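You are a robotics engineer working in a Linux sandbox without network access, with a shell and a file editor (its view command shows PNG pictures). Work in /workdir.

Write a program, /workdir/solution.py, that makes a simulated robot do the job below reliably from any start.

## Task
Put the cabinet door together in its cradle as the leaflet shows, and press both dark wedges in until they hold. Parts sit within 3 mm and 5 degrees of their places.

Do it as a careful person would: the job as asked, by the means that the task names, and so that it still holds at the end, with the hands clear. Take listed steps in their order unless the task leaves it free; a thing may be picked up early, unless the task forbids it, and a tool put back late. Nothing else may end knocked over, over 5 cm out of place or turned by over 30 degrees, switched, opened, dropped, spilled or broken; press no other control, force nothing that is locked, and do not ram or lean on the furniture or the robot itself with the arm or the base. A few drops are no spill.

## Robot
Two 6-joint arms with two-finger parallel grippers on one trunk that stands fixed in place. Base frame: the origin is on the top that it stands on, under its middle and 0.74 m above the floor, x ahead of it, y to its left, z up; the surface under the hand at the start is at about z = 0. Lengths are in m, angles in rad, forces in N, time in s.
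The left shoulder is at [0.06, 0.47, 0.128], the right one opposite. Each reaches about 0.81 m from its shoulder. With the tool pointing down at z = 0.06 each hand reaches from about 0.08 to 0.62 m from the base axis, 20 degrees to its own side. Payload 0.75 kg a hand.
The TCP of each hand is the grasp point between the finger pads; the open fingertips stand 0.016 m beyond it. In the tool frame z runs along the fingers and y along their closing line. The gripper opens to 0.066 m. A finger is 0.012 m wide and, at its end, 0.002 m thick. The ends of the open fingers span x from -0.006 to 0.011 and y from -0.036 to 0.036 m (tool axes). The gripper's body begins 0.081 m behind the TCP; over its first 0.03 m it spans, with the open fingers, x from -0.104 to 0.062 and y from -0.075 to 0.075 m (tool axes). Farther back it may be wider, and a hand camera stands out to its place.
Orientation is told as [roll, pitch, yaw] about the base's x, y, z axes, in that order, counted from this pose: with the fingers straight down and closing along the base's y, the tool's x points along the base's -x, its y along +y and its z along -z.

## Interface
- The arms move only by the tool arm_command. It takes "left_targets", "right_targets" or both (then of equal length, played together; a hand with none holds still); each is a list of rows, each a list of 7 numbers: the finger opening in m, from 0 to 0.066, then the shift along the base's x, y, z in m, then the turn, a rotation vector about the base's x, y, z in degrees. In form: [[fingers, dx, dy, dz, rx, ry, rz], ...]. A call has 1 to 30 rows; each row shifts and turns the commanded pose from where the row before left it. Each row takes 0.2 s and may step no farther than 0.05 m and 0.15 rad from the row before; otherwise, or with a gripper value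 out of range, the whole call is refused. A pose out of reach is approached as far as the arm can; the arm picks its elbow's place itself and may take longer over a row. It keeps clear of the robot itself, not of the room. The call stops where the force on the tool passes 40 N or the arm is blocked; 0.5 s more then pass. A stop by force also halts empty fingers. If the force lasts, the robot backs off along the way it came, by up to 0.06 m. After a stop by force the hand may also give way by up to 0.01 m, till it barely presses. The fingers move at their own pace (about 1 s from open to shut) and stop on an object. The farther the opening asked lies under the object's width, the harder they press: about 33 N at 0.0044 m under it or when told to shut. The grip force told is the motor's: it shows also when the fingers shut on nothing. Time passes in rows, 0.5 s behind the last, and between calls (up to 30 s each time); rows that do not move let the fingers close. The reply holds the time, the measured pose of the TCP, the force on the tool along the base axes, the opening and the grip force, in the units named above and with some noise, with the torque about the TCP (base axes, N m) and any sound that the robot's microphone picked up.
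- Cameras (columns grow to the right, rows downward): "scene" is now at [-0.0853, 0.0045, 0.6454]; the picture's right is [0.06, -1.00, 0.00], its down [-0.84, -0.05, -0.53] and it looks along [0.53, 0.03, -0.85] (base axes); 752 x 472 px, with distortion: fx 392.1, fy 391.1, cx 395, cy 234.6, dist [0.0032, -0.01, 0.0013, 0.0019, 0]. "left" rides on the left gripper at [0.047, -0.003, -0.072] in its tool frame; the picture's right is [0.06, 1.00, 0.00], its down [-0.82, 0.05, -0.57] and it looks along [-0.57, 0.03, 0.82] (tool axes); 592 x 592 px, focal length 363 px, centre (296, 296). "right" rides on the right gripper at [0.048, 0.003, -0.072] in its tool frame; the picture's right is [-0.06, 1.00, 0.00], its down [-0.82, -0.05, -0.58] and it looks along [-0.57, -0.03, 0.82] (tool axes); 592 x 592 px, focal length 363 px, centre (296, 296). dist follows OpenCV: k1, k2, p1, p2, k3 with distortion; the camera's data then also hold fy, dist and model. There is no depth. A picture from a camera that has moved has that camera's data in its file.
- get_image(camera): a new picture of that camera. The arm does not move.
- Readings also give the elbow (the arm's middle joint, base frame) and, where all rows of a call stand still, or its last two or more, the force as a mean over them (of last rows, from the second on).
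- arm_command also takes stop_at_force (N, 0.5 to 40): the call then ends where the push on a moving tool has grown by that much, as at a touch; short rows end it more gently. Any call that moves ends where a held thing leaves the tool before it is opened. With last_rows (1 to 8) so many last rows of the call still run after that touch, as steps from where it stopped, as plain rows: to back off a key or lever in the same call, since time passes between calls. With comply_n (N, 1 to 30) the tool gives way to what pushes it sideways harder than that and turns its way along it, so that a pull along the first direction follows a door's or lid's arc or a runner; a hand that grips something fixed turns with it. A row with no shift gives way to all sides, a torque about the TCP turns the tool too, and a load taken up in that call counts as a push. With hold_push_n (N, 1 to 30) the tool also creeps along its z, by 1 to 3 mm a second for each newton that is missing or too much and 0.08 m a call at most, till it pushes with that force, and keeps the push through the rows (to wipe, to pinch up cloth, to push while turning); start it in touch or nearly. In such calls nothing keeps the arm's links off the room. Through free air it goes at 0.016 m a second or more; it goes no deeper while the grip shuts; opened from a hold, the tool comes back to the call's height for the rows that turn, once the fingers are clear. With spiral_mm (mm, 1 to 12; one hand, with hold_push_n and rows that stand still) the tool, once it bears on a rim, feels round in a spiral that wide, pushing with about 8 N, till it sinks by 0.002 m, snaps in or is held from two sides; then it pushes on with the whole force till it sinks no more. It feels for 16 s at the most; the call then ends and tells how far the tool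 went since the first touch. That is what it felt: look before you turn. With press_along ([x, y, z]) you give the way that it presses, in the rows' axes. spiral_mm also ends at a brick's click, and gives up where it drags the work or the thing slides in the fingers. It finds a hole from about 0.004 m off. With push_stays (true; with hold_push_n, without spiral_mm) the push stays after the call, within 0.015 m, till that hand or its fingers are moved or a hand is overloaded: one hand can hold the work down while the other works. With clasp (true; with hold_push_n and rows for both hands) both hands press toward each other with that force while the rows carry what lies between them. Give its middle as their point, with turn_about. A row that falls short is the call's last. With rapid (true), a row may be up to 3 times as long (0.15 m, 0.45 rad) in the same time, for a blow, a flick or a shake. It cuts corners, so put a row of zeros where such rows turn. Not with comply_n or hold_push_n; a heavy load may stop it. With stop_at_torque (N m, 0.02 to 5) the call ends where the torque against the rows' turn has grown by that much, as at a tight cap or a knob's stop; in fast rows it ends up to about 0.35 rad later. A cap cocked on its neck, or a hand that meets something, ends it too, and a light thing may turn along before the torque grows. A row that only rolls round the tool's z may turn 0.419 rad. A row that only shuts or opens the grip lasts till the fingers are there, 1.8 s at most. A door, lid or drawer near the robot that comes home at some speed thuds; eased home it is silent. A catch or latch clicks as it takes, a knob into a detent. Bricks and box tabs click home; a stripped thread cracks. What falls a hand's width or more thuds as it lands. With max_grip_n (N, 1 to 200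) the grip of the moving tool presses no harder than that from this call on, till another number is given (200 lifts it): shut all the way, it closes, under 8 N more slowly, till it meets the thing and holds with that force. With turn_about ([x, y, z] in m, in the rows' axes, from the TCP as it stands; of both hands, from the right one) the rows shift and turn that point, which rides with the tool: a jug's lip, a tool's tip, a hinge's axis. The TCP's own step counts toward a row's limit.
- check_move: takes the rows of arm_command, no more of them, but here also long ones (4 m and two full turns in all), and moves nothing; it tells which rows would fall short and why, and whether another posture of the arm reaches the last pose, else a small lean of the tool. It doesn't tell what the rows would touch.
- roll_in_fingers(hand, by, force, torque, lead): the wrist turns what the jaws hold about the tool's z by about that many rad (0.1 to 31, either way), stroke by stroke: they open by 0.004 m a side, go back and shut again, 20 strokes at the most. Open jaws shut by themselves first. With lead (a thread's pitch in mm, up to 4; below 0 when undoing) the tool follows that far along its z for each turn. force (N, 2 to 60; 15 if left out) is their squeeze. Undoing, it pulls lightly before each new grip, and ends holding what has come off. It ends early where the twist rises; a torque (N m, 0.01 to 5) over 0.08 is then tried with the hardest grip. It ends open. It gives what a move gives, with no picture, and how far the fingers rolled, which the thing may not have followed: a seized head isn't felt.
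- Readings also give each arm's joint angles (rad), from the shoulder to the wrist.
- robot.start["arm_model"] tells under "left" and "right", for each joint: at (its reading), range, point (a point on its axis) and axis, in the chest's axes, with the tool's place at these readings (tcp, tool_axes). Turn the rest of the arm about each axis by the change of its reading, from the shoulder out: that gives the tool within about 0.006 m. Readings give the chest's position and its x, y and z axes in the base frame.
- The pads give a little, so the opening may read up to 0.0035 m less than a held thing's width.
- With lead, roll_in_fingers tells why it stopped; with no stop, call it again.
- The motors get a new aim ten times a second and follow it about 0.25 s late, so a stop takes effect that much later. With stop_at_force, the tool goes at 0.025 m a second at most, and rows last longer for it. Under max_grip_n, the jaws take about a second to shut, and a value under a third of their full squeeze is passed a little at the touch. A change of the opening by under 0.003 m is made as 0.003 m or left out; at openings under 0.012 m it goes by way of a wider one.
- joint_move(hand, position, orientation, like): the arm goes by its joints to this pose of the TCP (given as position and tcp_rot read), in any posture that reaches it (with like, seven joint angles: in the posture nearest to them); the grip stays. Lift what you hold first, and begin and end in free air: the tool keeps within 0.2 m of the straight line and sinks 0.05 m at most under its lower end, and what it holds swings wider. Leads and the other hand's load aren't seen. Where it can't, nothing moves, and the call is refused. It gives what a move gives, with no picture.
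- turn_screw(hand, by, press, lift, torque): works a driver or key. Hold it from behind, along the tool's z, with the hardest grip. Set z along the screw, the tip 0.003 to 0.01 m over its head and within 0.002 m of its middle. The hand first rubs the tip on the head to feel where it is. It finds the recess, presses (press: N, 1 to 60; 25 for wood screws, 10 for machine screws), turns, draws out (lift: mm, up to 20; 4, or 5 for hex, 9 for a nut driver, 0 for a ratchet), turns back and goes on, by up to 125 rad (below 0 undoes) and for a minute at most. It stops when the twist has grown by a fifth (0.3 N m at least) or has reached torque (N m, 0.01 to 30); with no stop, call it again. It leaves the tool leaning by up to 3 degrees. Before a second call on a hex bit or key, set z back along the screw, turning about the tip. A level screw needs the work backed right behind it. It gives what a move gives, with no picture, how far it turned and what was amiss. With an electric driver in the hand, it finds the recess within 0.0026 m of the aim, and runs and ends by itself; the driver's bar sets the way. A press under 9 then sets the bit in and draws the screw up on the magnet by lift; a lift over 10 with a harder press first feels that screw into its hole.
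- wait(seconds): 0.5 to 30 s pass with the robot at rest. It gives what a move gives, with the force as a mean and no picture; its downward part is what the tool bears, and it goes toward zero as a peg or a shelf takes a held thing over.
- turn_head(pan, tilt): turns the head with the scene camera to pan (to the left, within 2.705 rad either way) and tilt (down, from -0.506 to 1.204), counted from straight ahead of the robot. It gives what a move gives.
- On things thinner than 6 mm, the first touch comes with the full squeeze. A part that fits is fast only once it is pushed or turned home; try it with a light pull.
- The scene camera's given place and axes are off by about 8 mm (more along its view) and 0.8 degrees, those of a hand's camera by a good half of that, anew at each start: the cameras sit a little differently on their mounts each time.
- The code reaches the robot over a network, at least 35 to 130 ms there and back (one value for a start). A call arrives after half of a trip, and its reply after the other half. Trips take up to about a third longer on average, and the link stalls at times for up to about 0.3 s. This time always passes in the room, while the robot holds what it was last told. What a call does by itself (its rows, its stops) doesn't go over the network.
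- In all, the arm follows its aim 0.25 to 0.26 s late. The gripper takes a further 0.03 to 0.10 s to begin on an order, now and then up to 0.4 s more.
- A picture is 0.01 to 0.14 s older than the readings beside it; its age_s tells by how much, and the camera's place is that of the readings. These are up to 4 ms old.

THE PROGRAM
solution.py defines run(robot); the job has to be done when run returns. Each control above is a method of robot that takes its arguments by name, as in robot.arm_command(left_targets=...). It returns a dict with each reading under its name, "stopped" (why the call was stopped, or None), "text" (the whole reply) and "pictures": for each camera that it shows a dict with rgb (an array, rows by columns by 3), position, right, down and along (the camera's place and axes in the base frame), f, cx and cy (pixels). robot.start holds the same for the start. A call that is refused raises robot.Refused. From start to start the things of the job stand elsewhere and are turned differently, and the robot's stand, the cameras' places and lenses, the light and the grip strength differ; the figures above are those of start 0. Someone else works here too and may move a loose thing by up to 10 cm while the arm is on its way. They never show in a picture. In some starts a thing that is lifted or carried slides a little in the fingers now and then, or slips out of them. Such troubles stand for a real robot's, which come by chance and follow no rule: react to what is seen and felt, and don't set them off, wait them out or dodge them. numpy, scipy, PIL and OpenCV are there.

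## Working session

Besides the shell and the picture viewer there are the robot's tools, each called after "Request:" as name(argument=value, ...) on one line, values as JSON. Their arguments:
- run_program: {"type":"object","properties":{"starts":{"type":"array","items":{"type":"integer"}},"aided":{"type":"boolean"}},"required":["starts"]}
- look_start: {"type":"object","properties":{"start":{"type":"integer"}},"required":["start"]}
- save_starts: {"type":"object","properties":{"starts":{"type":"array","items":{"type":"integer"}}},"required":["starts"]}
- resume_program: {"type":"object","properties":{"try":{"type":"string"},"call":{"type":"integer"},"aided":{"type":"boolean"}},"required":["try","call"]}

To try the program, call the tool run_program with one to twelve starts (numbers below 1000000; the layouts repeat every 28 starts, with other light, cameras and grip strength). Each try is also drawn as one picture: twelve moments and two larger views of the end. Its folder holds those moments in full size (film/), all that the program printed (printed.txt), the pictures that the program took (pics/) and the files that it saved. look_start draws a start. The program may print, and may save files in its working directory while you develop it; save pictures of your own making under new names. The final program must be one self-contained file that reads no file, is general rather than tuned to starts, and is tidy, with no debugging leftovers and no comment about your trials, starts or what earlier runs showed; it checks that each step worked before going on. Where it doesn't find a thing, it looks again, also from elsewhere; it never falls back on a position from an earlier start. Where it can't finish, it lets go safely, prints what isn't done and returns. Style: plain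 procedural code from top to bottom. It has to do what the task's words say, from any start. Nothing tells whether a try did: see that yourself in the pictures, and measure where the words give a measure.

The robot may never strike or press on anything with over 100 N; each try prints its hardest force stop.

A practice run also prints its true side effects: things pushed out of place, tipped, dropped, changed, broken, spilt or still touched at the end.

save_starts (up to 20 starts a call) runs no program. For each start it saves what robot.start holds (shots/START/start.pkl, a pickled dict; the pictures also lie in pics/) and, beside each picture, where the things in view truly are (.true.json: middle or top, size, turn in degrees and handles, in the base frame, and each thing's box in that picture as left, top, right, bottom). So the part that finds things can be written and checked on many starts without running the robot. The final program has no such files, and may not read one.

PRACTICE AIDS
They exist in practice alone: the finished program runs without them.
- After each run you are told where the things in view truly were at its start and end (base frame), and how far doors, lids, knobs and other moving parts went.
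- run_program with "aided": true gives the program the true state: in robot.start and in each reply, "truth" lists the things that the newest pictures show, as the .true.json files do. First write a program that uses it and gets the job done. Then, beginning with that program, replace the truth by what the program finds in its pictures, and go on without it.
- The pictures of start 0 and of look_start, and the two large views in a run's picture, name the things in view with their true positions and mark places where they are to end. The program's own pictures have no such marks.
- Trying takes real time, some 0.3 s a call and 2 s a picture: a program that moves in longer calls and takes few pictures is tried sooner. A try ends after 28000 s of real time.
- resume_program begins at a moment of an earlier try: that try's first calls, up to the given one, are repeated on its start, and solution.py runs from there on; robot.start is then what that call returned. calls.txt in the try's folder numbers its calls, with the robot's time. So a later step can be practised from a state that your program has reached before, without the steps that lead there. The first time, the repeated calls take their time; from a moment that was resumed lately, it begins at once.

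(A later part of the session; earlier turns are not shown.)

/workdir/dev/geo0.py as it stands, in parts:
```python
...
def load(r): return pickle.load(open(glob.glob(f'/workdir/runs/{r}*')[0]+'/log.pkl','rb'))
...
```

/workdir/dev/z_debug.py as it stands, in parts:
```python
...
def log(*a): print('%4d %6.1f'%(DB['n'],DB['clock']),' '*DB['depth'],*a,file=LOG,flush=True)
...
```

```bash
cd /workdir; cat src/f_move.py
```

```text
# ---------------------------------------------------------------- moving

# A joint starts to move only once its aim leads it by this much, beyond what its load asks for.
FRICTION = np.array([0.0048, 0.0105, 0.0075, 0.003, 0.0025, 0.005])
JERK = np.array([0.001, 0.0015, 0.003, 0.002, 0.002, 0.003])        # how far from its goal it then stops
GIVE = np.array([0.0035, 0.0035, 0.0028, 0.018, 0.012, 0.03])       # radians for each N m


def bodies_of(job, *without):
    """Shapes and poses of the things, but for the named ones."""
    return [(SHAPES[thing["kind"]], thing["pose"]) for name, thing in job["things"].items()
            if name not in without and thing["state"] != "lost"]


def fixtures(job):
    return [name for name, thing in job["things"].items() if thing["state"] == "fixed"]


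def tool_of(arm):
    return tool_pose(arm["hand"], arm["joints"], arm["errors"])


def holder_of(job, name):
    return next((arm for arm in job["arms"].values() if arm["held"] == name), None)


def call(job, control, **arguments):
    """Calls the robot and keeps its readings. Raises RuntimeError on a stop or if a held part is gone."""
    reply = getattr(job["robot"], control)(**arguments)
    job["snaps"] += "snap" in str(reply.get("heard"))
    for hand, arm in job["arms"].items():
        read_arm(arm, reply)
        if reply["stopped"] and (arguments.get("hand") == hand or hand + "_targets" in arguments):
            arm.update(aim=arm["joints"].copy(), knocked=True)
    for arm in job["arms"].values():
        if arm["held"]:
            thing = job["things"][arm["held"]]
            thing["pose"] = tool_of(arm) @ arm["grip"]
            if arm["width"] < 0.003:
                arm["held"] = None
                thing.update(state="lost", tumbled=True)
                raise RuntimeError(f"the {thing['kind']} slipped out of the hand")
    if reply["stopped"]:
        raise RuntimeError(f"a move was stopped: {reply['stopped']}")
    return reply


def read_arm(arm, reply):
    """Keeps the joint readings, made finer by the reading of the tool's place."""
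    hand = arm["hand"]
    joints = np.delete(reply[hand + "_joint angles"], 2)
    axes, origins = links(hand, joints, NO_ERRORS)
    slopes = joint_slopes(hand, axes, origins, origins[5])[:3]
    miss = reply[hand + "_position"] - origins[5]
    arm["joints"] = joints + slopes.T @ np.linalg.solve(slopes @ slopes.T + 0.01 * np.eye(3), miss)
    arm["width"] = reply[hand + "_width"]
    arm["force"] = np.array(reply[hand + "_contact_force"])


def send(job, arm, aims):
    """Leads the arm through these joint aims, a row for each."""
    for first in range(0, len(aims), 30):
        rows = []
        for aim in aims[first:first + 30]:
            step = difference(tool_pose(arm["hand"], aim, NO_ERRORS), tool_pose(arm["hand"], arm["aim"], NO_ERRORS))
            parts = 1 + int(max(length(step[:3]) / 0.045, length(step[3:]) / 0.14))
            rows += [[arm["opening"], *(step[:3] / parts).tolist(), *np.degrees(step[3:] / parts).tolist()]] * parts
            arm["aim"] = aim
        for start in range(0, len(rows), 30):
            call(job, "arm_command", **{arm["hand"] + "_targets": rows[start:start + 30]})


def set_fingers(job, arm, opening):
    opening = float(np.clip(opening, 0, OPEN))
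    if opening != arm["opening"]:
        arm["opening"] = opening
        send(job, arm, [arm["aim"]])


def sag(arm, joints):
    """The lead that the joints need to bear the arm's own weight."""
    axes, origins = links(arm["hand"], joints, NO_ERRORS)
    lifts = joint_slopes(arm["hand"], axes, origins, origins[5] - 0.1 * axes[5][:, 2])[2]
    return lifts * [0, 0.038, 0.028, 0.085, 0.07, 0]


def swing(job, arm, goal, splits=0):
    """One straight move in joint space; in halves or by rows if the robot refuses it."""
    start, aim = arm["joints"], goal + sag(arm, goal)
    tool = tool_pose(arm["hand"], aim, NO_ERRORS)
    axes = tool[:3, :3] @ TOOL_DOWN
    angles = np.arctan2([axes[2, 1], -axes[2, 0], axes[1, 0]], [axes[2, 2], length(axes[:2, 0]), axes[0, 0]])
    try:
        before, arm["aim"] = arm["aim"], aim
        call(job, "joint_move", hand=arm["hand"], position=tool[:3, 3].tolist(), orientation=angles.tolist(),
             like=np.insert(aim, 2, 0).tolist())
    except job["robot"].Refused:
        arm["aim"] = before
        if splits < 2:
            swing(job, arm, (start + goal) / 2, splits + 1)
            return swing(job, arm, goal, splits + 1)
        send(job, arm, np.linspace(before, aim, 2 + int(np.abs(aim - before).max() / 0.06))[1:])
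    if np.abs(difference(tool, tool_pose(arm["hand"], arm["joints"], NO_ERRORS))).max() > 0.1:
        raise RuntimeError(f"the {arm['hand']} arm did not get to its posture")
    seen = aim - arm["joints"] - FRICTION * np.sign(goal - start) - sag(arm, goal)
    arm["lead"] = sag(arm, goal) + np.clip(0.4 * seen, -0.004, 0.004) * (np.abs(goal - start) > 0.04)


def obstacles_for(job, arm, *without):
    return bodies_of(job, arm["held"], *without) + arm_bodies(job["arms"][OTHER[arm["hand"]]])


def load_of(job, arm):
    return load_balls(SHAPES[job["things"][arm["held"]]["kind"]], arm["grip"]) if arm["held"] else None


def way_out(arm, joints, room):
    """Postures that begin with these and take the hand straight back or up, out of a tight place."""
    tool = tool_pose(arm["hand"], joints, arm["errors"])
    best, most = joints[None], room(joints)[0]
    least = most - 0.002
    for way in (np.array([0, 0, 1]), -tool[:3, 2]):
        tools = np.array([shift(*way * 0.01 * k) @ tool for k in range(13)])
        path = postures(arm["hand"], tools, arm["errors"])[int(joints[4] < 0)]
        for count in range(2, len(path) + 1):
            if most > ROOM or not (np.abs(path[count - 1] - path[count - 2]) < 0.25).all():
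                break
            here = room(path[count - 1])[0]
            if here < least:
                break
            if here > most + 0.002:
                best, most = path[:count], here
    return best


def travel(job, arm, goal):
    """Takes the arm and what it holds to a posture, round everything that is known."""
    if np.abs(goal - arm["joints"]).max() < 0.04:
        return
    bodies, load = obstacles_for(job, arm), load_of(job, arm)

    def room(joints):
        return room_for(arm, joints, bodies, arm["width"], load, job["floor"])

    leaving, coming = way_out(arm, arm["joints"], room), way_out(arm, goal, room)[::-1]
    path = (route(leaving[-1], coming[0], room, ROOM, job["rng"])
            or route(leaving[-1], coming[0], room, 0.6 * ROOM, job["rng"]))
    if path is None:
        raise RuntimeError(f"no free way for the {arm['hand']} arm")
    lead_along(job, arm, leaving[1:])
    for corner in path:
        for stage in np.linspace(arm["joints"], corner, 2 + int(np.abs(corner - arm["joints"]) @ LEVERS / 1.1))[1:]:
            swing(job, arm, stage)
    if np.abs(arm["joints"] - coming[0]).max() > 0.15:
        raise RuntimeError(f"the {arm['hand']} arm did not get to its posture")
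    lead_along(job, arm, coming[1:], free=True)


def park(job, arm):
    travel(job, arm, PARKED)


def lead_along(job, arm, path, free=False):
    """Leads the joints through these postures, making up for their friction and sag. In free air it learns the sag."""
    if not len(path):
        return
    before = arm["joints"]
    lead = np.clip(arm["aim"] - before, arm["lead"] - FRICTION - 0.005, arm["lead"] + FRICTION + 0.005)
    aims = []
    for joints, step in zip(path, np.diff(np.vstack([before, path]), axis=0)):
        way = np.sign(step) * (np.abs(step) * min(len(path), 3) > 0.001)
        wanted = arm["lead"] + FRICTION * way
        lead = np.where(way * (wanted - lead) > 0, wanted, lead)
        aims.append(joints + lead)
    send(job, arm, aims)
    arm["lead"] = arm["lead"] + sag(arm, path[-1]) - sag(arm, before)
    if free and np.abs(path[-1] - arm["joints"]).max() < 0.012:
        seen = arm["aim"] - arm["joints"] - FRICTION * way
        arm["lead"] = arm["lead"] + 0.35 * (seen - arm["lead"]) * (way * (arm["joints"] - before) > 0.003)


def follow(job, arm, tools, free=False):
    """Leads the tool through these poses, which lie close to one another."""
    path = postures(arm["hand"], np.array(tools), arm["errors"])[int(arm["joints"][4] < 0)]
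    if not (np.abs(np.diff(np.vstack([arm["joints"], path]), axis=0)) < 0.4).all():
        raise RuntimeError(f"the {arm['hand']} arm can't follow a straight line here")
    lead_along(job, arm, path, free)


def steer(job, arm, goal, free=False):
    """Leads the tool along a straight line."""
    start = tool_of(arm)
    change = difference(goal, start)
    count = 1 + int(max(length(change[:3]), 0.2 * length(change[3:])) / 0.01)
    follow(job, arm, [nudged(start, change * k / count) for k in range(1, count + 1)], free)


def edge_toward(job, arm, goal, points, weights, free):
    """A short move with only those joints whose help outweighs their jerk. Gives False if there are none.

    The weights tell how much a miss of the tool's given points counts, along the base's axes.
    """
    tool = tool_of(arm)
    axes, origins = links(arm["hand"], arm["joints"], arm["errors"])
    scale = np.array(weights) / np.sqrt(len(points))
    slopes = [joint_slopes(arm["hand"], axes, origins, point) for point in apply(tool, points)]
    slopes = np.vstack([scale[:, None] * slope[:3] for slope in slopes] + [0.06 * slopes[0][3:]])
    miss = np.r_[(scale * (apply(goal, points) - apply(tool, points))).ravel(), 0.06 * difference(goal, tool)[3:]]
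    best, least = None, miss @ miss
    for chosen in (np.arange(1, 64)[:, None] >> np.arange(6) & 1):
        used = slopes * chosen
        step = np.linalg.solve(used.T @ used + 1e-5 * np.eye(6), used.T @ miss)
        left = ((miss - used @ step) ** 2).sum() + ((used * JERK) ** 2).sum()
        if left < least:
            best, least = step, left
    if best is not None:
        lead_along(job, arm, arm["joints"] + np.outer([0.5, 1], best), free)
    return best is not None


def settle(job, arm, goal, points=(PINCH,), weights=(1, 1, 1), tries=5):
    """Brings the tool's given points as near to their goal as the joints allow. Gives the miss that is left."""
    if length(difference(goal, tool_of(arm)) * [1, 1, 1, 0.2, 0.2, 0.2]) > 0.008:
        steer(job, arm, goal, free=True)
    for _ in range(tries):
        if not edge_toward(job, arm, goal, points, weights, True):
            break
    return np.linalg.norm((apply(goal, points) - apply(tool_of(arm), points)) * weights, axis=1).max()


def press(job, arm, touch, force):
    """Lets the fingertips bear down with this force, straight above or below where this tool pose has them."""
    rise = (apply(tool_of(arm), FINGERTIP) - apply(touch, FINGERTIP))[2]
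    joints = postures(arm["hand"], shift(z=rise) @ touch, arm["errors"])[int(arm["joints"][4] < 0)]
    if not (np.abs(joints - arm["joints"]) < 0.1).all():
        raise RuntimeError(f"the {arm['hand']} hand has slid off")
    axes, origins = links(arm["hand"], joints, arm["errors"])
    torques = -force * joint_slopes(arm["hand"], axes, origins, apply(shift(z=rise) @ touch, FINGERTIP))[2]
    aim = joints + arm["lead"] + GIVE * torques + FRICTION * np.clip(torques / 0.5, -1, 1) * 0.8
    send(job, arm, np.linspace(arm["aim"], aim, 2 + int(np.abs(aim - arm["aim"]).max() / 0.015))[1:])


# ---------------------------------------------------------------- looking

def snap(job, camera):
    """A picture whose camera pose is fitted to the cradle and racks; this also calibrates the camera or arm."""
    view = view_of(job["robot"].get_image(camera=camera)["pictures"][camera])
    view.update(camera=camera, robot=POLE + [body for arm in job["arms"].values() for body in arm_bodies(arm)])
    arm = job["arms"].get(camera)
    jitter = spread_of(0.0004, 0.0012)
    if arm:
        view["pose"], slope = camera_model(arm, arm["joints"])
        doubt, wide = slope @ arm["doubt"] @ slope.T + 2 * jitter, spread_of(0.008, 0.04)
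    else:
        view["pose"], doubt = job["scene"] or (view["pose"], spread_of(0.008, 0.015))
        wide = spread_of(0.008, 0.015)
    colour = table_colour(view, bodies_of(job))
    if colour is not None and len(job["table"][camera]) < 7:
        job["table"][camera].append(colour)
    usual = np.median(job["table"][camera] or job["table"]["scene"], 0)
    view["table"] = usual if colour is None else usual - usual.mean() + colour.mean()
    if not job["things"]:
        return view
    names = fixtures(job)
    fixed, others = [(SHAPES[name], job["things"][name]["pose"]) for name in names], bodies_of(job, *names)
    found = fit_camera(view, fixed, others, view["pose"], doubt, job["rng"])
    for _ in range(3):
        if found["support"] < 0.55 and found["count"] > 60 and (not arm or len(arm["sightings"]) < 6):
            again = fit_camera(view, fixed, others, view["pose"], wide, job["rng"])
            found = again if again["support"] > found["support"] else found
    if found["support"] >= 0.55 and found["count"] > 30:
        view.update(pose=found["pose"], fitted=True)
        if not arm:
            job["scene"] = view["pose"], 2 * jitter
        elif found["count"] > 60:
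            trust = np.linalg.inv(np.linalg.inv(found["weight"] / 4 + np.eye(6)) + jitter)
            arm["sightings"].append((arm["joints"], view["pose"], trust))
            calibrate(arm)
    return view


def pictures(job, *cameras):
    call(job, "wait", seconds=0.5)
    return [snap(job, camera) for camera in cameras]


def singly(job, *cameras):
    """Pictures as groups of one, to be fitted one after another."""
    return [[view] for view in pictures(job, *cameras)]


def viewpoint(job, arm, points, distance, liking, without=(), keep_off=()):
    """The posture from which the hand's camera best shows the points; liking(view, joints) adds to the choice."""
    rng, middle = job["rng"], points.mean(0)
    count = 1500
    rise, heading = rng.uniform(0.15, 1.45, count), rng.uniform(-np.pi, np.pi, count)
    axes = about(2, heading) @ about(1, np.pi / 2 + rise) @ about(2, rng.uniform(-np.pi, np.pi, count))
    places = middle - axes[..., 2] * rng.uniform(*distance, (count, 1))
    cameras = pose(axes @ about(0, -rng.uniform(0.0, 0.4, count)), places)
    _, joints, cost = reachable(arm, (cameras @ inverse(arm["mount"]))[:, None])
    joints = joints[:, 0]
    cost = 0.2 * cost + 0.08 * np.abs(joints - arm["joints"]) @ LEVERS
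    kept = np.nonzero(cost < np.quantile(np.r_[cost, 9], 0.7))[0][:300]
    if len(kept):
        bodies = obstacles_for(job, arm) + list(keep_off)
        kept = kept[room_for(arm, joints[kept], bodies, arm["width"], None, job["floor"]) > ROOM + 0.005][:100]
    best, most = None, -np.inf
    for index in kept:
        view = {**arm["lens"], "pose": camera_model(arm, joints[index])[0],
                "robot": POLE + arm_bodies(arm, joints[index])[:2] + arm_bodies(job["arms"][OTHER[arm["hand"]]])}
        shown = showing(view, points, bodies_of(job, *without)).mean()
        worth = shown + liking(view, joints[index]) - cost[index] if shown > 0.2 else -np.inf
        if worth > most:
            best, most = joints[index], worth
    return best


def look_at(job, arm, points, distance, liking, without=(), keep_off=()):
    """Takes the free hand to a good viewpoint and gives its picture in a list, or an empty list."""
    set_fingers(job, arm, OPEN)
    joints = viewpoint(job, arm, points, distance, liking, without, keep_off)
    if joints is None:
        return []
    travel(job, arm, joints)
    return pictures(job, arm["hand"])


def skin_of(thing):
    return apply(thing["pose"], SHAPES[thing["kind"]]["skin"][:40])


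def refit(job, name, groups, doubt):
    """Fits a thing to one group of views after another, about where it should be; the last counts most.

    Gives 1, and keeps the new pose, if some group bears it out; else -1 if one speaks against it; else 0.
    """
    thing = job["things"][name]
    shape, others = SHAPES[thing["kind"]], bodies_of(job, name)
    verdict = 0
    for views in filter(None, groups):
        best = None
        for scale in (1, 3, 3, 6, 10):
            found = fit_body(views, shape, others, thing["pose"], doubt * scale ** 2, job["rng"])
            if scale > 1:
                found = fit_body(views, shape, others, found["pose"], doubt, job["rng"])
                found["support"] -= 5 / (found["count"] + 5)        # a wide search matches a few edges by chance
            if not best or found["support"] + found["worth"] > best["support"] + best["worth"] + 0.02 * scale:
                best = found
            if best["count"] < 8 or (scale > 1 and best["support"] > 0.7):
                break
        if best["support"] > 0.5:
            thing["pose"], verdict = best["pose"], 1
            doubt = np.linalg.inv(np.linalg.inv(doubt) + best["weight"] / 4) + spread_of(0.0012, 0.006)
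        elif not verdict and best["support"] < 0.33 and best["count"] > 25:
            verdict = -1
    arm = holder_of(job, name)
    if arm:
        arm["grip"] = inverse(tool_of(arm)) @ thing["pose"]
    return verdict


def other_poses(job, arm, views):
    """Where the held part may have got to, by turning about the line of the pads or by sliding between the fingers."""
    tool, grip, rng, count = tool_of(arm), arm["grip"], job["rng"], 15000
    for angle in (0.5, -0.5, 1, -1, 1.5, -1.5):
        yield tool @ shift(*PINCH) @ turn(y=angle) @ shift(*-PINCH) @ grip
    shape = SHAPES[job["things"][arm["held"]]["kind"]]
    touches = apply(grip, rng.uniform(shape["low"], shape["high"], (count, 3))) * [1, 0, 1]
    frames = (tool @ pose(about(1, rng.uniform(-np.pi, np.pi, count)), np.outer(rng.uniform(-0.06, 0.008, count), (0, 0, 1)))
              @ pose(about(1, np.zeros(count)), -touches) @ grip)
    maps = [evidence(view, shape["material"], bodies_of(job, arm["held"])) for view in views]
    points = (shape["skin"][:60] @ np.swapaxes(frames[:, :3, :3], 1, 2) + frames[:, None, :3, 3]).astype(np.float32)
    yield from frames[np.argsort(-agreement(votes(views, maps, points)).mean(1))[:4]]


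def measure_held(job, arm, *groups):
    """Finds how the part lies in the hand. Of a wedge, the fingers hide too much from the hand's own camera."""
    tool, thing, grip = tool_of(arm), job["things"][arm["held"]], arm["grip"]
    twist = 0.025 if arm["width"] > 0.03 else 0.015
    groups = [[view for view in views if (view["camera"], thing["kind"]) != (arm["hand"], "wedge")] for views in groups]
    for number, frame in enumerate(itertools.chain([tool @ grip], other_poses(job, arm, sum(groups, [])))):
        thing["pose"], carry = frame, carried_to(apply(tool, PINCH), frame[:3, 3])
        doubt = carry @ own_spread(tool, np.array([0.003, 0.0015, 0.003]), np.array([twist, 0.04, twist])) @ carry.T
        if refit(job, arm["held"], groups, doubt) >= (1 if number else 0):
            return
    arm["grip"], thing["pose"] = grip, tool @ grip
    raise RuntimeError(f"the {thing['kind']} can't be made out in the hand")
```

```bash
cd /workdir; cat dev/lib.py; ls runs/027_start154 | head -30; cat src/b_kin.py; cat src/e_plan.py
```

```text
import sys,pickle,glob,json,time,os
SRC=sorted(glob.glob('/workdir/src/[a-z]_*.py'))
for f in SRC: exec(compile(open(f).read(),f,'exec'),globals())
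np.set_printoptions(precision=3,suppress=True,linewidth=200)
def grid(ims,cols,path='/workdir/v/a.png',scale=1):
    h=max(i.shape[0] for i in ims);w=max(i.shape[1] for i in ims);rows=(len(ims)+cols-1)//cols
    o=np.zeros((rows*h,cols*w,3),np.uint8)
    for k,i in enumerate(ims): o[k//cols*h:k//cols*h+i.shape[0],k%cols*w:k%cols*w+i.shape[1]]=i
    cv2.imwrite(path,cv2.resize(o,None,fx=scale,fy=scale,interpolation=cv2.INTER_AREA)[...,::-1])
def truth_of(st): return json.load(open(f'/workdir/shots/{st}/pics/000_scene.true.json'))['things']
def cradle_of(truth):
    low=[t for t in truth if t['name']=='lower stile']
    c=low[0]['centre'] if low else np.round(np.mean([t['centre'] for t in truth if 'panel' in t['name']],0)-[.051,-.33,0],3)
    return shift(c[0],c[1])
def true_bodies(truth):
    C=cradle_of(truth);b={k:(SHAPES[k],C@shift(*v)) for k,v in JIG.items()}
    for i,t in enumerate(truth):
        k={'upper stile':'upper stile','end rail':'rail','middle rail':'rail','raised panel':'panel','dark wedge':'wedge','door leaflet':'leaflet'}.get(t['name'])
        R=rotation([0,0,np.radians(t['yaw']+90)])@rotation([0,np.radians(t['tilt'] if t['tilt']>5 else 0),0]);c=list(t['centre'])
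        if k=='leaflet': c[2]=0
        if k: b[k+str(i)]=(SHAPES[k],pose(R,c))
    return b
def outline(im,C,f,c,bodies,col=(0,255,0)):
    for sh,T in bodies:
        for s in sh['solids']:
            X=apply(inverse(C)@T,s)
            if (X[:,2]<.005).any(): continue
            cv2.polylines(im,[cv2.convexHull(np.clip((X[:,:2]/X[:,2:]*f+c),-3000,3000).astype(np.int32))],True,col,1)
    return im
def dots(view,bodies,numbers,scale=1):
    im=cv2.resize(np.clip(view['image'],0,255).astype(np.uint8),None,fx=scale,fy=scale,interpolation=cv2.INTER_CUBIC);s=edge_samples(view,bodies,numbers,2)
    if len(s['points']):
        o,w=edges_near(view,s,4)
        for uv,g in zip(s['pixels'],((np.abs(o)<1)&(w>.2)).any(1)): cv2.circle(im,tuple(int(round(x)) for x in (uv+.5)*scale-.5),0 if scale<2 else 1,(0,255,0) if g else (255,0,255),-1)
    return im
calls.txt
ck_0057.pkl
ck_0079.pkl
ck_0084.pkl
ck_0114.pkl
ck_0138.pkl
ck_0181.pkl
ck_0194.pkl
ck_0204.pkl
ck_0239.pkl
ck_0315.pkl
ck_0335.pkl
ck_0351.pkl
ck_0374.pkl
ck_0402.pkl
ck_0429.pkl
ck_0481.pkl
ck_0509.pkl
ck_0566.pkl
ck_0594.pkl
ck_0689.pkl
ck_0719.pkl
ck_0724.pkl
ck_0765.pkl
ck_0778.pkl
ck_0785.pkl
ck_0787.pkl
ck_0791.pkl
ck_0796.pkl
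ck_0800.pkl
# ---------------------------------------------------------------- arms

SIDE = {"left": -1.0, "right": 1.0}
SHOULDER = {"left": np.array([0.06, 0.47, 0.128]), "right": np.array([0.06, -0.47, 0.128])}
UPPER_ARM = np.array([0.06, 0.0, 0.3])
FOREARM, WRIST = 0.3, 0.1997
JOINT_AXIS = (2, 1, 1, 2, 1, 2)
LOWEST = np.array([-2.95, -1.7, 0.42, -2.95, -1.75, -2.95])
HIGHEST = np.array([2.95, 1.15, 3.0, 2.95, 2.12, 2.95])
TOOL_DOWN = np.diag([-1.0, 1.0, -1.0])

# An arm's errors: its base (shift, turn), its six joint zeros, its camera's mount (shift, turn).
ERROR_SPREAD = np.r_[[0.010] * 3, [0.015] * 3, 0.01, 0.012, 0.012, 0.045, 0.035, 0.045,
                     [0.005] * 3, [0.008] * 3]
NO_ERRORS = np.zeros(18)


def about(axis, angles):
    """Rotations about one of the three axes, for an array of angles."""
    result = np.zeros(np.shape(angles) + (3, 3))
    i, j = (axis + 1) % 3, (axis + 2) % 3
    result[..., axis, axis] = 1
    result[..., i, i] = result[..., j, j] = np.cos(angles)
    result[..., j, i] = np.sin(angles)
    result[..., i, j] = -np.sin(angles)
    return result


def links(hand, joints, errors):
    """Axes and origins of the six links; the last one has its origin at the TCP."""
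    joints = np.asarray(joints) + errors[6:12]
    axes = rotation(errors[3:6])
    origin = SHOULDER[hand] + errors[:3] + np.zeros(joints.shape[:-1] + (3,))
    all_axes, origins = [], []
    for k, axis in enumerate(JOINT_AXIS):
        if k == 2:
            origin = origin + axes @ UPPER_ARM
        if k in (3, 5):
            origin = origin + axes[..., 2] * (FOREARM if k == 3 else WRIST)
        axes = axes @ about(axis, joints[..., k] * (SIDE[hand] if axis == 2 else 1))
        all_axes.append(axes)
        origins.append(origin)
    return all_axes, origins


def tool_pose(hand, joints, errors):
    axes, origins = links(hand, joints, errors)
    return pose(axes[5], origins[5])


def postures(hand, tools, errors):
    """Joint readings for an array of tool poses, with the wrist either way round; NaN if none."""
    base = rotation(errors[3:6])
    wrist = (tools[..., :3, 3] - WRIST * tools[..., :3, 2] - SHOULDER[hand] - errors[:3]) @ base
    upper, lean = length(UPPER_ARM), np.arctan2(UPPER_ARM[0], UPPER_ARM[2])
    reach = np.linalg.norm(wrist, axis=-1)
    reach = np.where((reach < upper + FOREARM - 0.004) & (reach > 0.1), reach, np.nan)
    waist = np.arctan2(wrist[..., 1], wrist[..., 0])
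    rise = (np.arctan2(np.hypot(wrist[..., 0], wrist[..., 1]), wrist[..., 2])
            - np.arccos((upper ** 2 + reach ** 2 - FOREARM ** 2) / (2 * upper * reach)))
    bend = np.arccos((reach ** 2 - upper ** 2 - FOREARM ** 2) / (2 * upper * FOREARM))
    rest = np.swapaxes(base @ about(2, waist) @ about(1, rise + bend), -1, -2) @ tools[..., :3, :3]
    result = []
    for way in (1, -1):
        joints = np.stack([
            SIDE[hand] * waist, rise - lean, bend + lean,
            SIDE[hand] * np.arctan2(way * rest[..., 1, 2], way * rest[..., 0, 2]),
            way * np.arccos(np.clip(rest[..., 2, 2], -1, 1)),
            SIDE[hand] * np.arctan2(way * rest[..., 2, 1], -way * rest[..., 2, 0])], -1) - errors[6:12]
        joints[~((joints > LOWEST) & (joints < HIGHEST)).all(-1)] = np.nan
        result.append(joints)
    return np.array(result)


def joint_slopes(hand, axes, origins, point):
    """How a frame at this point of the hand shifts and turns with each joint."""
    lines = np.array([axes[k][:, axis] * (SIDE[hand] if axis == 2 else 1) for k, axis in enumerate(JOINT_AXIS)])
    return np.c_[np.cross(lines, point - np.array(origins)), lines].T


def camera_model(arm, joints):
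    """The hand camera's pose at these readings, and how it changes with the arm's errors."""
    hand, errors = arm["hand"], arm["errors"]
    axes, origins = links(hand, joints, errors)
    camera = pose(axes[5], origins[5]) @ nudged(arm["mount"], errors[12:])
    slope = np.zeros((6, 18))
    slope[:, :6] = carried_to(origins[0], camera[:3, 3])
    slope[:, 6:12] = joint_slopes(hand, axes, origins, camera[:3, 3])
    slope[:3, 12:15] = slope[3:, 15:] = axes[5]
    return camera, slope


def calibrate(arm):
    """Fits the arm's errors to all the camera poses that its pictures have given."""
    for round_ in range(5):
        weight = np.diag(ERROR_SPREAD ** -2.0)
        pull = -weight @ arm["errors"]
        for joints, seen, trust in arm["sightings"]:
            camera, slope = camera_model(arm, joints)
            miss = difference(seen, camera)
            trust = trust / (1 + (miss @ trust @ miss / 60 if round_ > 1 else 0))
            weight += slope.T @ trust @ slope
            pull += slope.T @ trust @ miss
        arm["doubt"] = np.linalg.inv(weight)
        arm["errors"] = arm["errors"] + arm["doubt"] @ pull


# ---------------------------------------------------------------- room to move

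# Balls that cover the arm, as x, y, z and radius in millimetres in each link's frame.
FINGER_BALLS = np.array([
    (3, 1, 15, 1.5), (7, 1, 15, 1.5), (0, 2.5, 8, 2.5), (9, 2.5, 8, 2.5), (-2, 4, 0, 3.7), (10, 4, 0, 3.7),
    (-5, 6, -10, 5.5), (12, 6, -10, 5.5), (-9, 8.5, -22, 7.5), (14, 8.5, -22, 7.5), (-13, 11, -35, 10),
    (16, 11, -35, 10), (-14, 14, -50, 13), (15, 14, -50, 13), (-10, 15, -66, 13), (10, 15, -66, 13)]) / 1000
PALM_BALLS = np.array(
    [(x, y, -88, 16) for x in (-10, 10) for y in (-64, -42, -20, 0, 20, 42, 64)]
    + [(51, 0, -82, 15), (32, 0, -85, 9), (-8, 0, -118, 32), (-60, 0, -125, 24), (-85, 2, -120, 30),
       (-108, 2, -112, 28)]) / 1000
LINK_BALLS = {1: np.array([(0, 0, z, 28) for z in (120, 165, 210, 255)] + [(20, 0, 300, 45)]) / 1000,
              2: np.array([(0, 0, z, r) for z, r in ((0, 52), (50, 50), (95, 40), (135, 28), (170, 28),
                                                     (205, 38), (245, 38))]) / 1000,
              4: np.array([(0, 0, 0, 42), (0, 0, 40, 32)]) / 1000}
LEVERS = np.array([0.6, 0.6, 0.5, 0.25, 0.3, 0.15])
PARKED = np.array([0.0, -0.6, 1.6, 0.0, 1.9, 0.0])
ROOM = 0.022


def hand_balls(opening):
    finger = FINGER_BALLS + [0, opening / 2, 0, 0]
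    return np.vstack([finger, finger * [1, -1, 1, 1], PALM_BALLS])


def gaps_to(bodies, centres, radii):
    """For each row of balls, their least distance from the bodies; at most about ROOM."""
    points, sizes = centres.reshape(-1, 3), np.broadcast_to(radii, centres.shape[:-1]).ravel()
    gaps = np.full(len(points), ROOM + 0.01)
    for shape, frame in bodies:
        local = (points - frame[:3, 3]) @ frame[:3, :3]
        near = np.nonzero(np.maximum(shape["low"] - local, local - shape["high"]).max(1) - sizes < gaps)[0]
        if len(near):
            local = local[near]
            outside = np.maximum(shape["boxes"][:, 0] - local[:, None], local[:, None] - shape["boxes"][:, 1])
            to_box = np.linalg.norm(np.maximum(outside, 0), axis=2) + np.minimum(outside.max(2), 0)
            planes = shape["planes"]
            to_planes = (np.tensordot(local, planes[..., :3], (1, 2)) + planes[..., 3]).max(2)
            gaps[near] = np.minimum(gaps[near], np.maximum(to_box, to_planes).min(1) - sizes[near])
    return gaps.reshape(centres.shape[:-1]).min(-1)


def placed_balls(axes, origin, balls):
    return balls[:, :3] @ np.swapaxes(axes, -1, -2) + origin[..., None, :]


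def room_for(arm, joints, bodies, opening, load=None, floor=0.0):
    """The least clearance of the arm and its load, from the bodies and from itself, in each posture."""
    axes, origins = links(arm["hand"], np.reshape(joints, (-1, 6)), arm["errors"])
    own = hand_balls(opening) if load is None else np.vstack([hand_balls(opening), load])
    hand = placed_balls(axes[5], origins[5], own)
    limbs = np.concatenate([placed_balls(axes[k], origins[k], balls) for k, balls in LINK_BALLS.items()], 1)
    sizes = np.vstack(list(LINK_BALLS.values()))[:, 3]
    outer, outer_sizes = np.concatenate([hand, limbs[:, 5:]], 1), np.r_[own[:, 3], sizes[5:]]
    trunk = POLE + [(SHAPES["head"], pose())]
    inner = np.linalg.norm(hand[:, :, None] - limbs[:, None, :-2], axis=3) - own[:, 3, None] - sizes[:-2]
    return np.min([gaps_to(bodies + trunk, outer, outer_sizes), gaps_to(bodies, limbs[:, :5], sizes[:5]),
                   gaps_to([base_of(arm)], outer, outer_sizes + 0.012),
                   (outer[..., 2] - outer_sizes).min(1) - floor, inner.min((1, 2)) + 0.015], 0)


def load_balls(shape, grip):
    points = apply(grip, np.vstack([shape["skin"][:70], shape["points"][::len(shape["points"]) // 40 + 1]]))
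    return np.c_[points, np.full(len(points), 0.002)]


def route(start, goal, room, spare, rng):
    """Postures that lead from start to goal with room to spare, or None. room(postures) tells the clearance."""
    ends = np.array([start, goal])
    at_ends = np.minimum(room(ends), spare) - 0.002

    def passable(one, two):
        path = np.linspace(one, two, 2 + int(np.abs(two - one) @ LEVERS / 0.025))
        need = np.minimum((at_ends + 3.6 * spare * np.abs(path[:, None] - ends) @ LEVERS).min(1), spare)
        return all((room(path[part]) >= need[part]).all() for part in (np.s_[2::5], np.s_[:]) if len(path[part]))

    trees, path = [[(start, None)], [(goal, None)]], [start, goal] if passable(start, goal) else None
    for attempt in range(900):
        if path:
            break
        grown, other = trees[attempt % 2], trees[1 - attempt % 2]
        aim = rng.uniform(np.maximum(ends.min(0) - 0.9, LOWEST), np.minimum(ends.max(0) + 0.9, HIGHEST))
        if attempt % 6 < 2:
            aim = grown[rng.integers(len(grown))][0] - rng.uniform(0, 0.4, 6) * [0, 1, 1, 0, 0, 0]
        parent = min(grown, key=lambda node: length((node[0] - aim) * LEVERS))
        stride = min(1.0, rng.uniform(0.04, 0.3) / (length((aim - parent[0]) * LEVERS) + 1e-9))
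        node = (np.clip(parent[0] + stride * (aim - parent[0]), LOWEST, HIGHEST), parent)
        if not passable(parent[0], node[0]):
            continue
        grown.append(node)
        twin = min(other, key=lambda near: length((near[0] - node[0]) * LEVERS))
        if passable(node[0], twin[0]):
            path = []
            for branch in (twin, node) if attempt % 2 else (node, twin):
                path.reverse()
                while branch:
                    path.append(branch[0])
                    branch = branch[1]
    if not path:
        return None
    short, at = [], 0
    while at < len(path) - 1:
        at = next(k for k in range(len(path) - 1, at, -1) if k == at + 1 or passable(path[at], path[k]))
        short.append(path[at])
    return short


def strain(joints):
    """A cost for postures near a stretched or folded elbow, a straight wrist or a joint's end."""
    return (4 * np.maximum(np.abs(joints[..., 2] - 1.6) - 0.85, 0) + 4 * np.maximum(0.45 - np.abs(joints[..., 4]), 0)
            + 2 * np.maximum(0.25 - np.minimum(joints - LOWEST, HIGHEST - joints), 0).sum(-1)
            + 0.05 * np.abs(joints[..., 3]))


def reachable(arm, tools):
    """For chains of tool poses (chains, poses, 4, 4): which of them the arm can follow, its joints, their strain."""
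    joints = postures(arm["hand"], tools, arm["errors"])
    smooth = (np.abs(np.diff(joints, axis=2)) < 0.9).all((2, 3)) & np.isfinite(joints).all((2, 3))
    smooth &= ((np.abs(joints[..., 4]) > 0.15) & (joints[..., 2] > 0.5)).all(2)
    way, chain = np.nonzero(smooth)
    return chain, joints[way, chain], strain(joints[way, chain]).max(1, initial=0)


# ---------------------------------------------------------------- grasps

PINCH = np.array([0.003, 0.0, 0.008])       # the middle of the pads, in the tool's frame
FINGERTIP = np.array([0.005, 0.0, 0.017])
BACK_OFF = 0.045
SLACK = 0.01            # how much wider than a part the fingers must be able to open

# Per kind: the axis that the fingers close along, the width there, and the places to pinch, in millimetres.
PINCHES = {
    "rail": [(0, 20, [(0, y, z) for y in (-12, 0, 12) for z in range(-48, 49, 16)]),
             (1, 45, [(x, 0, z) for x in (-4, 0, 4) for z in range(-48, 49, 16)]),
             (1, 27, [(x, 0, z) for x in (-1.5, 1.5) for z in (-76, 76)])],
    "panel": [(0, 16, [(0, y, z) for y in (-20, -10, 0, 10, 20) for z in range(-28, 29, 14)])],
    "upper stile": [(0, 20, [(0, y, z) for y in (-24, -12, 0, 12, 24) for z in (-12, 0, 8, 14, 18)]),
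                    (2, 45, [(x, y, 0) for x in (-1, 1) for y in (-20, -8, 8, 20)])],
    "wedge": [(0, 7.4, [(0, y, z) for y in (-6, -3, 0, 3, 6) for z in (-14, 0, 8, 14, 17, 19)]),
              (1, 9.5, [(x, 0, z) for x in (-6.5, 0, 6.5) for z in (-12, 2, 14)])],
}
OFF_CENTRE = {"rail": 6, "panel": 15, "upper stile": 30, "wedge": 6}        # cost for each metre
HALF_TURNS = [pose(), turn(z=np.pi), turn(y=np.pi), turn(x=np.pi)]
SYMMETRIES = {"rail": HALF_TURNS, "middle rail": HALF_TURNS, "end rail": HALF_TURNS[::2], "panel": HALF_TURNS,
              "upper stile": HALF_TURNS[:2], "wedge": HALF_TURNS[:2]}


def make_grasps(kind):
    """Tool poses in the part's frame that hold it, with their widths and a cost for an unsure hold."""
    tools, widths, costs = [], [], []
    shape = SHAPES[kind]
    for axis, width, pinches in PINCHES[kind]:
        closing, first = np.eye(3)[axis], np.eye(3)[(axis + 1) % 3]
        for pinch in np.array(pinches) / 1000:
            for angle in np.radians(np.arange(0, 360, 7.5 if kind == "wedge" else 15)):
                along = rotation(closing * angle) @ first
                shallow = max(0.0, 0.008 - np.delete(shape["high"] - np.abs(pinch), axis).min())
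                for line in (closing, -closing):
                    axes = np.array([np.cross(line, along), line, along]).T
                    tools.append(pose(axes, pinch - axes @ PINCH))
                    widths.append(width / 1000)
                    costs.append(length(pinch[:2] if kind == "upper stile" else pinch)
                                 * OFF_CENTRE[kind] + 100 * shallow + (width == 27))
    tools, widths, costs = np.array(tools), np.array(widths), np.array(costs)
    clear = np.zeros(len(tools), bool)
    for width in np.unique(widths):
        balls, these = hand_balls(width + SLACK), tools[widths == width]
        clear[widths == width] = gaps_to([(shape, pose())], placed_balls(these[:, :3, :3], these[:, :3, 3], balls),
                                         balls[:, 3]) > 0.0032
    return tools[clear], widths[clear], costs[clear]


GRASPS = {kind: make_grasps(kind) for kind in PINCHES}
GRASPS["end rail"] = GRASPS["middle rail"] = GRASPS["rail"]


def hands_apart(tools, width, tool, other_width):
    """Clearance between hands at these poses and one more hand, as the first come in and shut and it lets go."""
    gaps = []
    for back, slack, other_back, other_slack in ((BACK_OFF, 0.016, 0, 0), (0.02, 0.016, 0, 0), (0, 0.016, 0, 0),
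                                                 (0, 0, 0, 0), (0, 0, 0, 0.012), (0, 0, 0.02, 0.012)):
        moved, balls = tools @ shift(z=-back), hand_balls(min(OPEN, width + slack))
        gaps.append(gaps_to(hand_bodies(tool @ shift(z=-other_back), other_width + other_slack),
                            placed_balls(moved[:, :3, :3], moved[:, :3, 3], balls), balls[:, 3]))
    return np.min(gaps, 0)
```

```bash
cd /workdir; sed -n 1,60p dev/z_debug.py | cut -c1-260
```

```text
# ================= debug layer =================
import pickle,time,traceback,sys,warnings
np.set_printoptions(precision=2,suppress=True,linewidth=220)
LOG=open('log.txt','w');DB={'n':0,'clock':0,'depth':0,'views':[],'calls':[],'job':None,'t0':time.time(),'truth':None}
def log(*a): print('%4d %6.1f'%(DB['n'],DB['clock']),' '*DB['depth'],*a,file=LOG,flush=True)
def mm(d): return '[%s|%s]'%(' '.join('%.1f'%x for x in d[:3]*1000),' '.join('%.1f'%x for x in np.degrees(d[3:])))
class Wrap:
    def __init__(s,r): s.r=r;s.start=r.start;s.Refused=r.Refused
    def __getattr__(s,k):
        def f(**a):
            DB['n']+=1
            try: rep=getattr(s.r,k)(**a)
            except s.Refused as e: DB['n']-=1;log('REFUSED',k,str(e)[:200]);raise
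            DB['clock']=rep.get('clock',DB['clock'])
            if rep.get('truth'): DB['truth']=rep['truth']
            if k!='get_image':
                DB['calls'].append((DB['n'],k,a,{x:y for x,y in rep.items() if x not in('pictures','text','truth')},{h:(m['aim'].copy(),m['lead'].copy()) for h,m in DB['job']['arms'].items()} if DB['job'] else None))
                if rep['stopped']: log('STOPPED',k,rep['stopped'])
                t=[l for l in rep['text'].split('\n') if any(w in l.lower() for w in ('sound','heard','click','thud','short'))]
                if t: log('TEXT',' '.join(t)[:200])
            return rep
        return f
def traced(name,show=lambda *a,**k:'',after=None,check=False):
    f=globals()[name]
    def g(*a,**k):
        if check: checkpoint(name)
        log(name,show(*a,**k));DB['depth']+=1
        try:
            r=f(*a,**k)
            if after: log('->',after(r,*a,**k))
            return r
        except RuntimeError as e: raise
        finally: DB['depth']-=1
    globals()[name]=g
def checkpoint(name):
    job=DB['job'];pickle.dump({k:v for k,v in job.items() if k!='robot'},open('ck_%04d.pkl'%DB['n'],'wb'));dump()
def dump(): pickle.dump({'views':DB['views'],'calls':DB['calls']},open('log.pkl','wb'))
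NAME={id(s):k for k,s in SHAPES.items()}
_fit_camera,_snap,_fit_body,_begin,_run=fit_camera,snap,fit_body,begin,run
def fit_camera(view,fixed,others,start,doubt,rng):
    r=_fit_camera(view,fixed,others,start,doubt,rng);DB['cam']='s%.2f n%d %s'%(r['support'],r['count'],mm(difference(r['pose'],start)));return r
def snap(job,camera):
    DB['cam']='';v=_snap(job,camera);v['n']=DB['n'];log('snap',camera,DB['cam'],'' if v.get('fitted') else 'UNFIT')
    DB['views'].append({**{k:x for k,x in v.items() if k not in('image','robot')},'camera':camera,'robot':[(NAME[id(s)],T) for s,T in v['robot']],'things':{k:dict(t) for k,t in job['things'].items()}});return v
def fit_body(views,shape,others,start,doubt,rng):
    r=_fit_body(views,shape,others,start,doubt,rng);DB.setdefault('fits',[]).append((views[0].get('n'),r['support'],r['worth'],r['count']));return r
_refit=refit
def refit(job,name,groups,doubt):
    DB['fits']=[];t=job['things'][name];b=t['pose'];r=_refit(job,name,groups,doubt);views=sum(groups,[])
    log('refit',name,r,' '.join('%d:s%.2f w%.2f n%d'%max([f for f in DB['fits'] if f[0]==g[0]['n']],key=lambda f:f[1]+f[2]) for g in groups if g),'moved',mm(difference(t['pose'],b)),('seat '+mm(difference(inverse(t['seat'])@t['pose'],pose()))) if 'seat' in t e
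    for v in DB['views'][-4:]:
        if v['n'] in [u['n'] for u in views]: v['things'][name]=dict(t)
    return r
def begin(robot):
    if RESUME:
        job=pickle.load(open(RESUME,'rb'));job.setdefault('snaps',0);[a.setdefault('failed',[]) for a in job['arms'].values()];[t.setdefault(k,0) for t in job['things'].values() for k in('tries','misses','moves','pushes','puts','fast','tumbled')];job['robot']=
        globals().update(find_jig=lambda j:True,survey=lambda j:True)
    else: job=_begin(robot)
    DB['job']=job;return job
```

```bash
cd /workdir; export OMP_NUM_THREADS=1 OPENBLAS_NUM_THREADS=1; cat > dev/t1.py <<'E'
exec(open('/workdir/dev/lib.py').read())
L=pickle.load(open('/workdir/runs/027_start154/log.pkl','rb'))
for n,k,a,rep,aims in L['calls']:
    if 765<=n<=807:
        print(n,k,'like',np.delete(a['like'],2) if 'like' in a else '', 'aim',aims['right'][0] if 'like' not in a else '','got',np.delete(rep['right_joint angles'],2),np.round(rep['right_position'],3),rep['stopped'])
E
python3 dev/t1.py; python3 - <<'E'
import pickle
s=pickle.load(open('/workdir/shots/0/start.pkl','rb'))
for j in s['arm_model']['right']['joints'] if 'joints' in s['arm_model']['right'] else s['arm_model']['right'].items(): print(j)
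E
```

```text
766 joint_move like [ 1.626  0.162  2.066  1.247 -1.317  0.272] aim  got [ 1.627  0.192  2.084  1.258 -1.312  0.271] [ 0.22  -0.039  0.228] None
767 joint_move like [ 1.5   -0.074  1.715  1.116 -0.209  0.464] aim  got [ 1.506 -0.042  1.742  1.107 -0.208  0.48 ] [0.132 0.067 0.385] None
768 joint_move like [1.436 0.042 1.599 1.303 0.05  0.507] aim  got [1.443 0.054 1.625 1.292 0.045 0.517] [0.124 0.098 0.368] None
769 joint_move like [1.367 0.144 1.468 1.501 0.312 0.535] aim  got [1.37  0.155 1.492 1.484 0.312 0.539] [0.118 0.124 0.372] None
770 joint_move like [1.229 0.348 1.205 1.896 0.835 0.59 ] aim  got [1.232 0.361 1.229 1.883 0.831 0.578] [0.126 0.14  0.425] None
771 joint_move like [1.147 0.336 1.394 2.097 1.252 0.742] aim  got [1.15  0.363 1.393 2.077 1.248 0.737] [0.128 0.087 0.411] None
772 joint_move like [1.062 0.332 1.571 2.304 1.671 0.906] aim  got [1.066 0.363 1.573 2.29  1.667 0.901] [0.157 0.015 0.41 ] None
773 wait like  aim [1.062 0.332 1.571 2.304 1.671 0.906] got [1.066 0.361 1.574 2.292 1.669 0.901] [0.157 0.014 0.41 ] None
775 joint_move like [0.965 0.144 1.014 2.462 1.797 1.112] aim  got [0.97  0.168 1.035 2.45  1.799 1.105] [ 0.123 -0.159  0.646] None
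776 joint_move like [ 0.863 -0.05   0.465  2.625  1.925  1.323] aim  got [ 0.874 -0.037  0.456  2.62   1.925  1.321] [-0.015 -0.414  0.707] None
777 joint_move like [ 1.122 -0.155  0.635  1.58   1.768  0.045] aim  got [1.124 0.154 0.028 1.644 1.796 0.377] [-0.056 -0.263  0.669] None
778 joint_move like [ 1.371 -0.27   0.815  0.534  1.617 -1.231] aim  got [ 1.395  0.147  0.03   0.565  2.039 -1.007] [ 0.016 -0.17   0.597] None
779 joint_move like [ 1.237  0.066  0.488  1.029  1.782 -1.306] aim  got [ 1.246  0.305  0.026  1.073  1.922 -1.086] [ 0.002 -0.127  0.586] None
780 joint_move like [ 1.163  0.145  0.487  1.284  1.723 -1.345] aim  got [ 1.171  0.38   0.024  1.304  1.812 -1.108] [ 0.009 -0.109  0.596] None
781 joint_move like [ 1.08  -0.004  0.951  1.492  1.531 -1.604] aim  got [ 1.091  0.464  0.021  1.475  1.707 -1.127] [ 0.039 -0.085  0.602] None
782 joint_move like [ 1.11   0.469  0.361  1.708  1.716 -1.271] aim  got [ 1.107  0.621  0.073  1.714  1.702 -1.122] [ 0.054 -0.045  0.566] None
783 joint_move like [ 1.131  0.488  0.705  1.936  1.73  -1.415] aim  got [ 1.126  0.829  0.037  1.944  1.662 -1.1  ] [ 0.078 -0.003  0.525] None
784 joint_move like [ 1.149  0.668  0.713  2.171  1.708 -1.402] aim  got [ 1.143  1.014  0.033  2.159  1.576 -1.11 ] [0.112 0.045 0.481] None
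785 joint_move like [ 1.173  0.529  1.396  2.388  1.76  -1.704] aim  got [ 1.159  1.23   0.031  2.358  1.588 -1.22 ] [0.148 0.083 0.398] None
786 joint_move like [ 1.102  0.608  0.959  2.318  1.552 -0.199] aim  got [1.1   1.126 0.03  2.26  1.382 0.148] [0.178 0.093 0.454] None
787 joint_move like [1.045 0.012 1.895 2.272 1.519 0.823] aim  got [1.025 1.054 0.028 2.171 1.585 1.333] [0.179 0.042 0.464] None
788 arm_command like  aim [1.016 0.935 0.215 2.156 1.578 1.128] got [1.018 1.019 0.138 2.149 1.555 1.168] [0.192 0.061 0.456] None
789 joint_move like [1.008 0.838 0.409 2.134 1.575 0.922] aim  got [1.014 1.045 0.038 2.119 1.484 1.098] [0.192 0.062 0.468] None
790 joint_move like [0.992 0.642 0.798 2.09  1.569 0.512] aim  got [0.997 1.042 0.038 2.058 1.45  0.88 ] [0.202 0.071 0.462] None
791 joint_move like [ 0.96   0.254  1.576  2.002  1.556 -0.31 ] aim  got [0.969 1.045 0.037 1.972 1.567 0.599] [0.202 0.061 0.437] None
792 arm_command like  aim [0.969 0.927 0.126 1.979 1.564 0.599] got [0.963 0.958 0.157 1.965 1.574 0.581] [0.203 0.058 0.452] None
793 joint_move like [0.969 0.829 0.222 1.979 1.564 0.599] aim  got [0.963 0.904 0.161 1.965 1.557 0.627] [0.194 0.046 0.48 ] None
794 joint_move like [0.969 0.634 0.413 1.979 1.563 0.599] aim  got [0.965 0.867 0.038 1.962 1.497 0.77 ] [0.175 0.02  0.531] None
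795 joint_move like [1.148 0.696 0.834 2.235 1.391 0.862] aim  got [1.136 1.117 0.04  2.126 1.257 1.194] [0.16  0.13  0.443] None
796 joint_move like [1.332 0.548 1.64  2.498 1.289 0.954] aim  got [1.199 1.253 0.038 1.941 1.271 1.716] [0.123 0.182 0.33 ] None
797 joint_move like [1.406 0.705 0.471 0.789 1.399 1.762] aim  got [1.4   1.159 0.035 0.929 1.588 1.908] [0.007 0.167 0.191] stopped (right hand): the arm was blocked; the commanded pose is now the measured one
798 wait like  aim [1.4   1.159 0.035 0.929 1.589 1.908] got [1.4   1.161 0.035 0.935 1.59  1.908] [0.006 0.166 0.192] None
801 joint_move like [1.482 0.836 0.295 0.577 1.521 1.657] aim  got [1.48  0.949 0.166 0.576 1.581 1.698] [0.008 0.157 0.235] None
802 joint_move like [1.563 0.536 0.564 0.211 1.455 1.407] aim  got [1.559 0.852 0.038 0.216 1.747 1.473] [0.025 0.122 0.298] None
803 joint_move like [ 1.528  0.6    0.676 -0.464  1.498  1.753] aim  got [ 1.527  0.941  0.037 -0.459  1.838  1.599] [0.171 0.104 0.252] None
804 joint_move like [ 1.703  0.254  0.821 -0.825  1.683  1.595] aim  got [ 1.686  0.695  0.035 -0.878  2.023  1.288] [0.144 0.008 0.403] None
805 arm_command like  aim [ 1.703  0.254  0.821 -0.825  1.683  1.595] got [ 1.686  0.693  0.033 -0.885  2.025  1.288] [0.144 0.006 0.404] None
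806 joint_move like [ 1.124  0.247  0.548 -0.593  1.981  0.859] aim  got [ 1.124  0.541  0.019 -0.684  2.213  0.684] [ 0.327 -0.147  0.441] None
807 joint_move like [ 0.562 -0.18   1.07  -0.297  1.94   0.429] aim  got [ 0.815  0.459  0.019 -0.599  2.217  0.379] [ 0.39 -0.25  0.47] None
('at', [0.47386, 0.08308, 0.0, 1.44217, -0.00035, 1.63834, 0.47595])
('range', [[-3.05433, 3.05433], [-1.81514, 1.22173], [0.0, 0.0], [0.03491, 3.10669], [-3.05433, 3.05433], [-1.8326, 2.19911], [-3.05433, 3.05433]])
('point', [[0.06, -0.47, -0.048], [0.06, -0.47, 0.0], [0.06, -0.47, 0.0], [0.1349, -0.4316, 0.2941], [0.3127, -0.3404, 0.3032], [0.4016, -0.2948, 0.3077], [0.3996, -0.2959, 0.203]])
('axis', [[0.0, 0.0, 1.0], [-0.4564, 0.8898, 0.0], [0.0, 0.0, 0.0], [-0.4564, 0.8898, 0.0], [0.8889, 0.4559, 0.0456], [-0.4563, 0.8898, -0.0003], [-0.0195, -0.0103, -0.9998]])
('slides', [False, False, False, False, False, False, False])
('tcp', [0.3978, -0.2969, 0.108])
('tool_axes', [[-0.9998, 0.0029, 0.0186], [0.0027, 0.9999, -0.0103], [-0.0187, -0.0103, -0.9998]])
```

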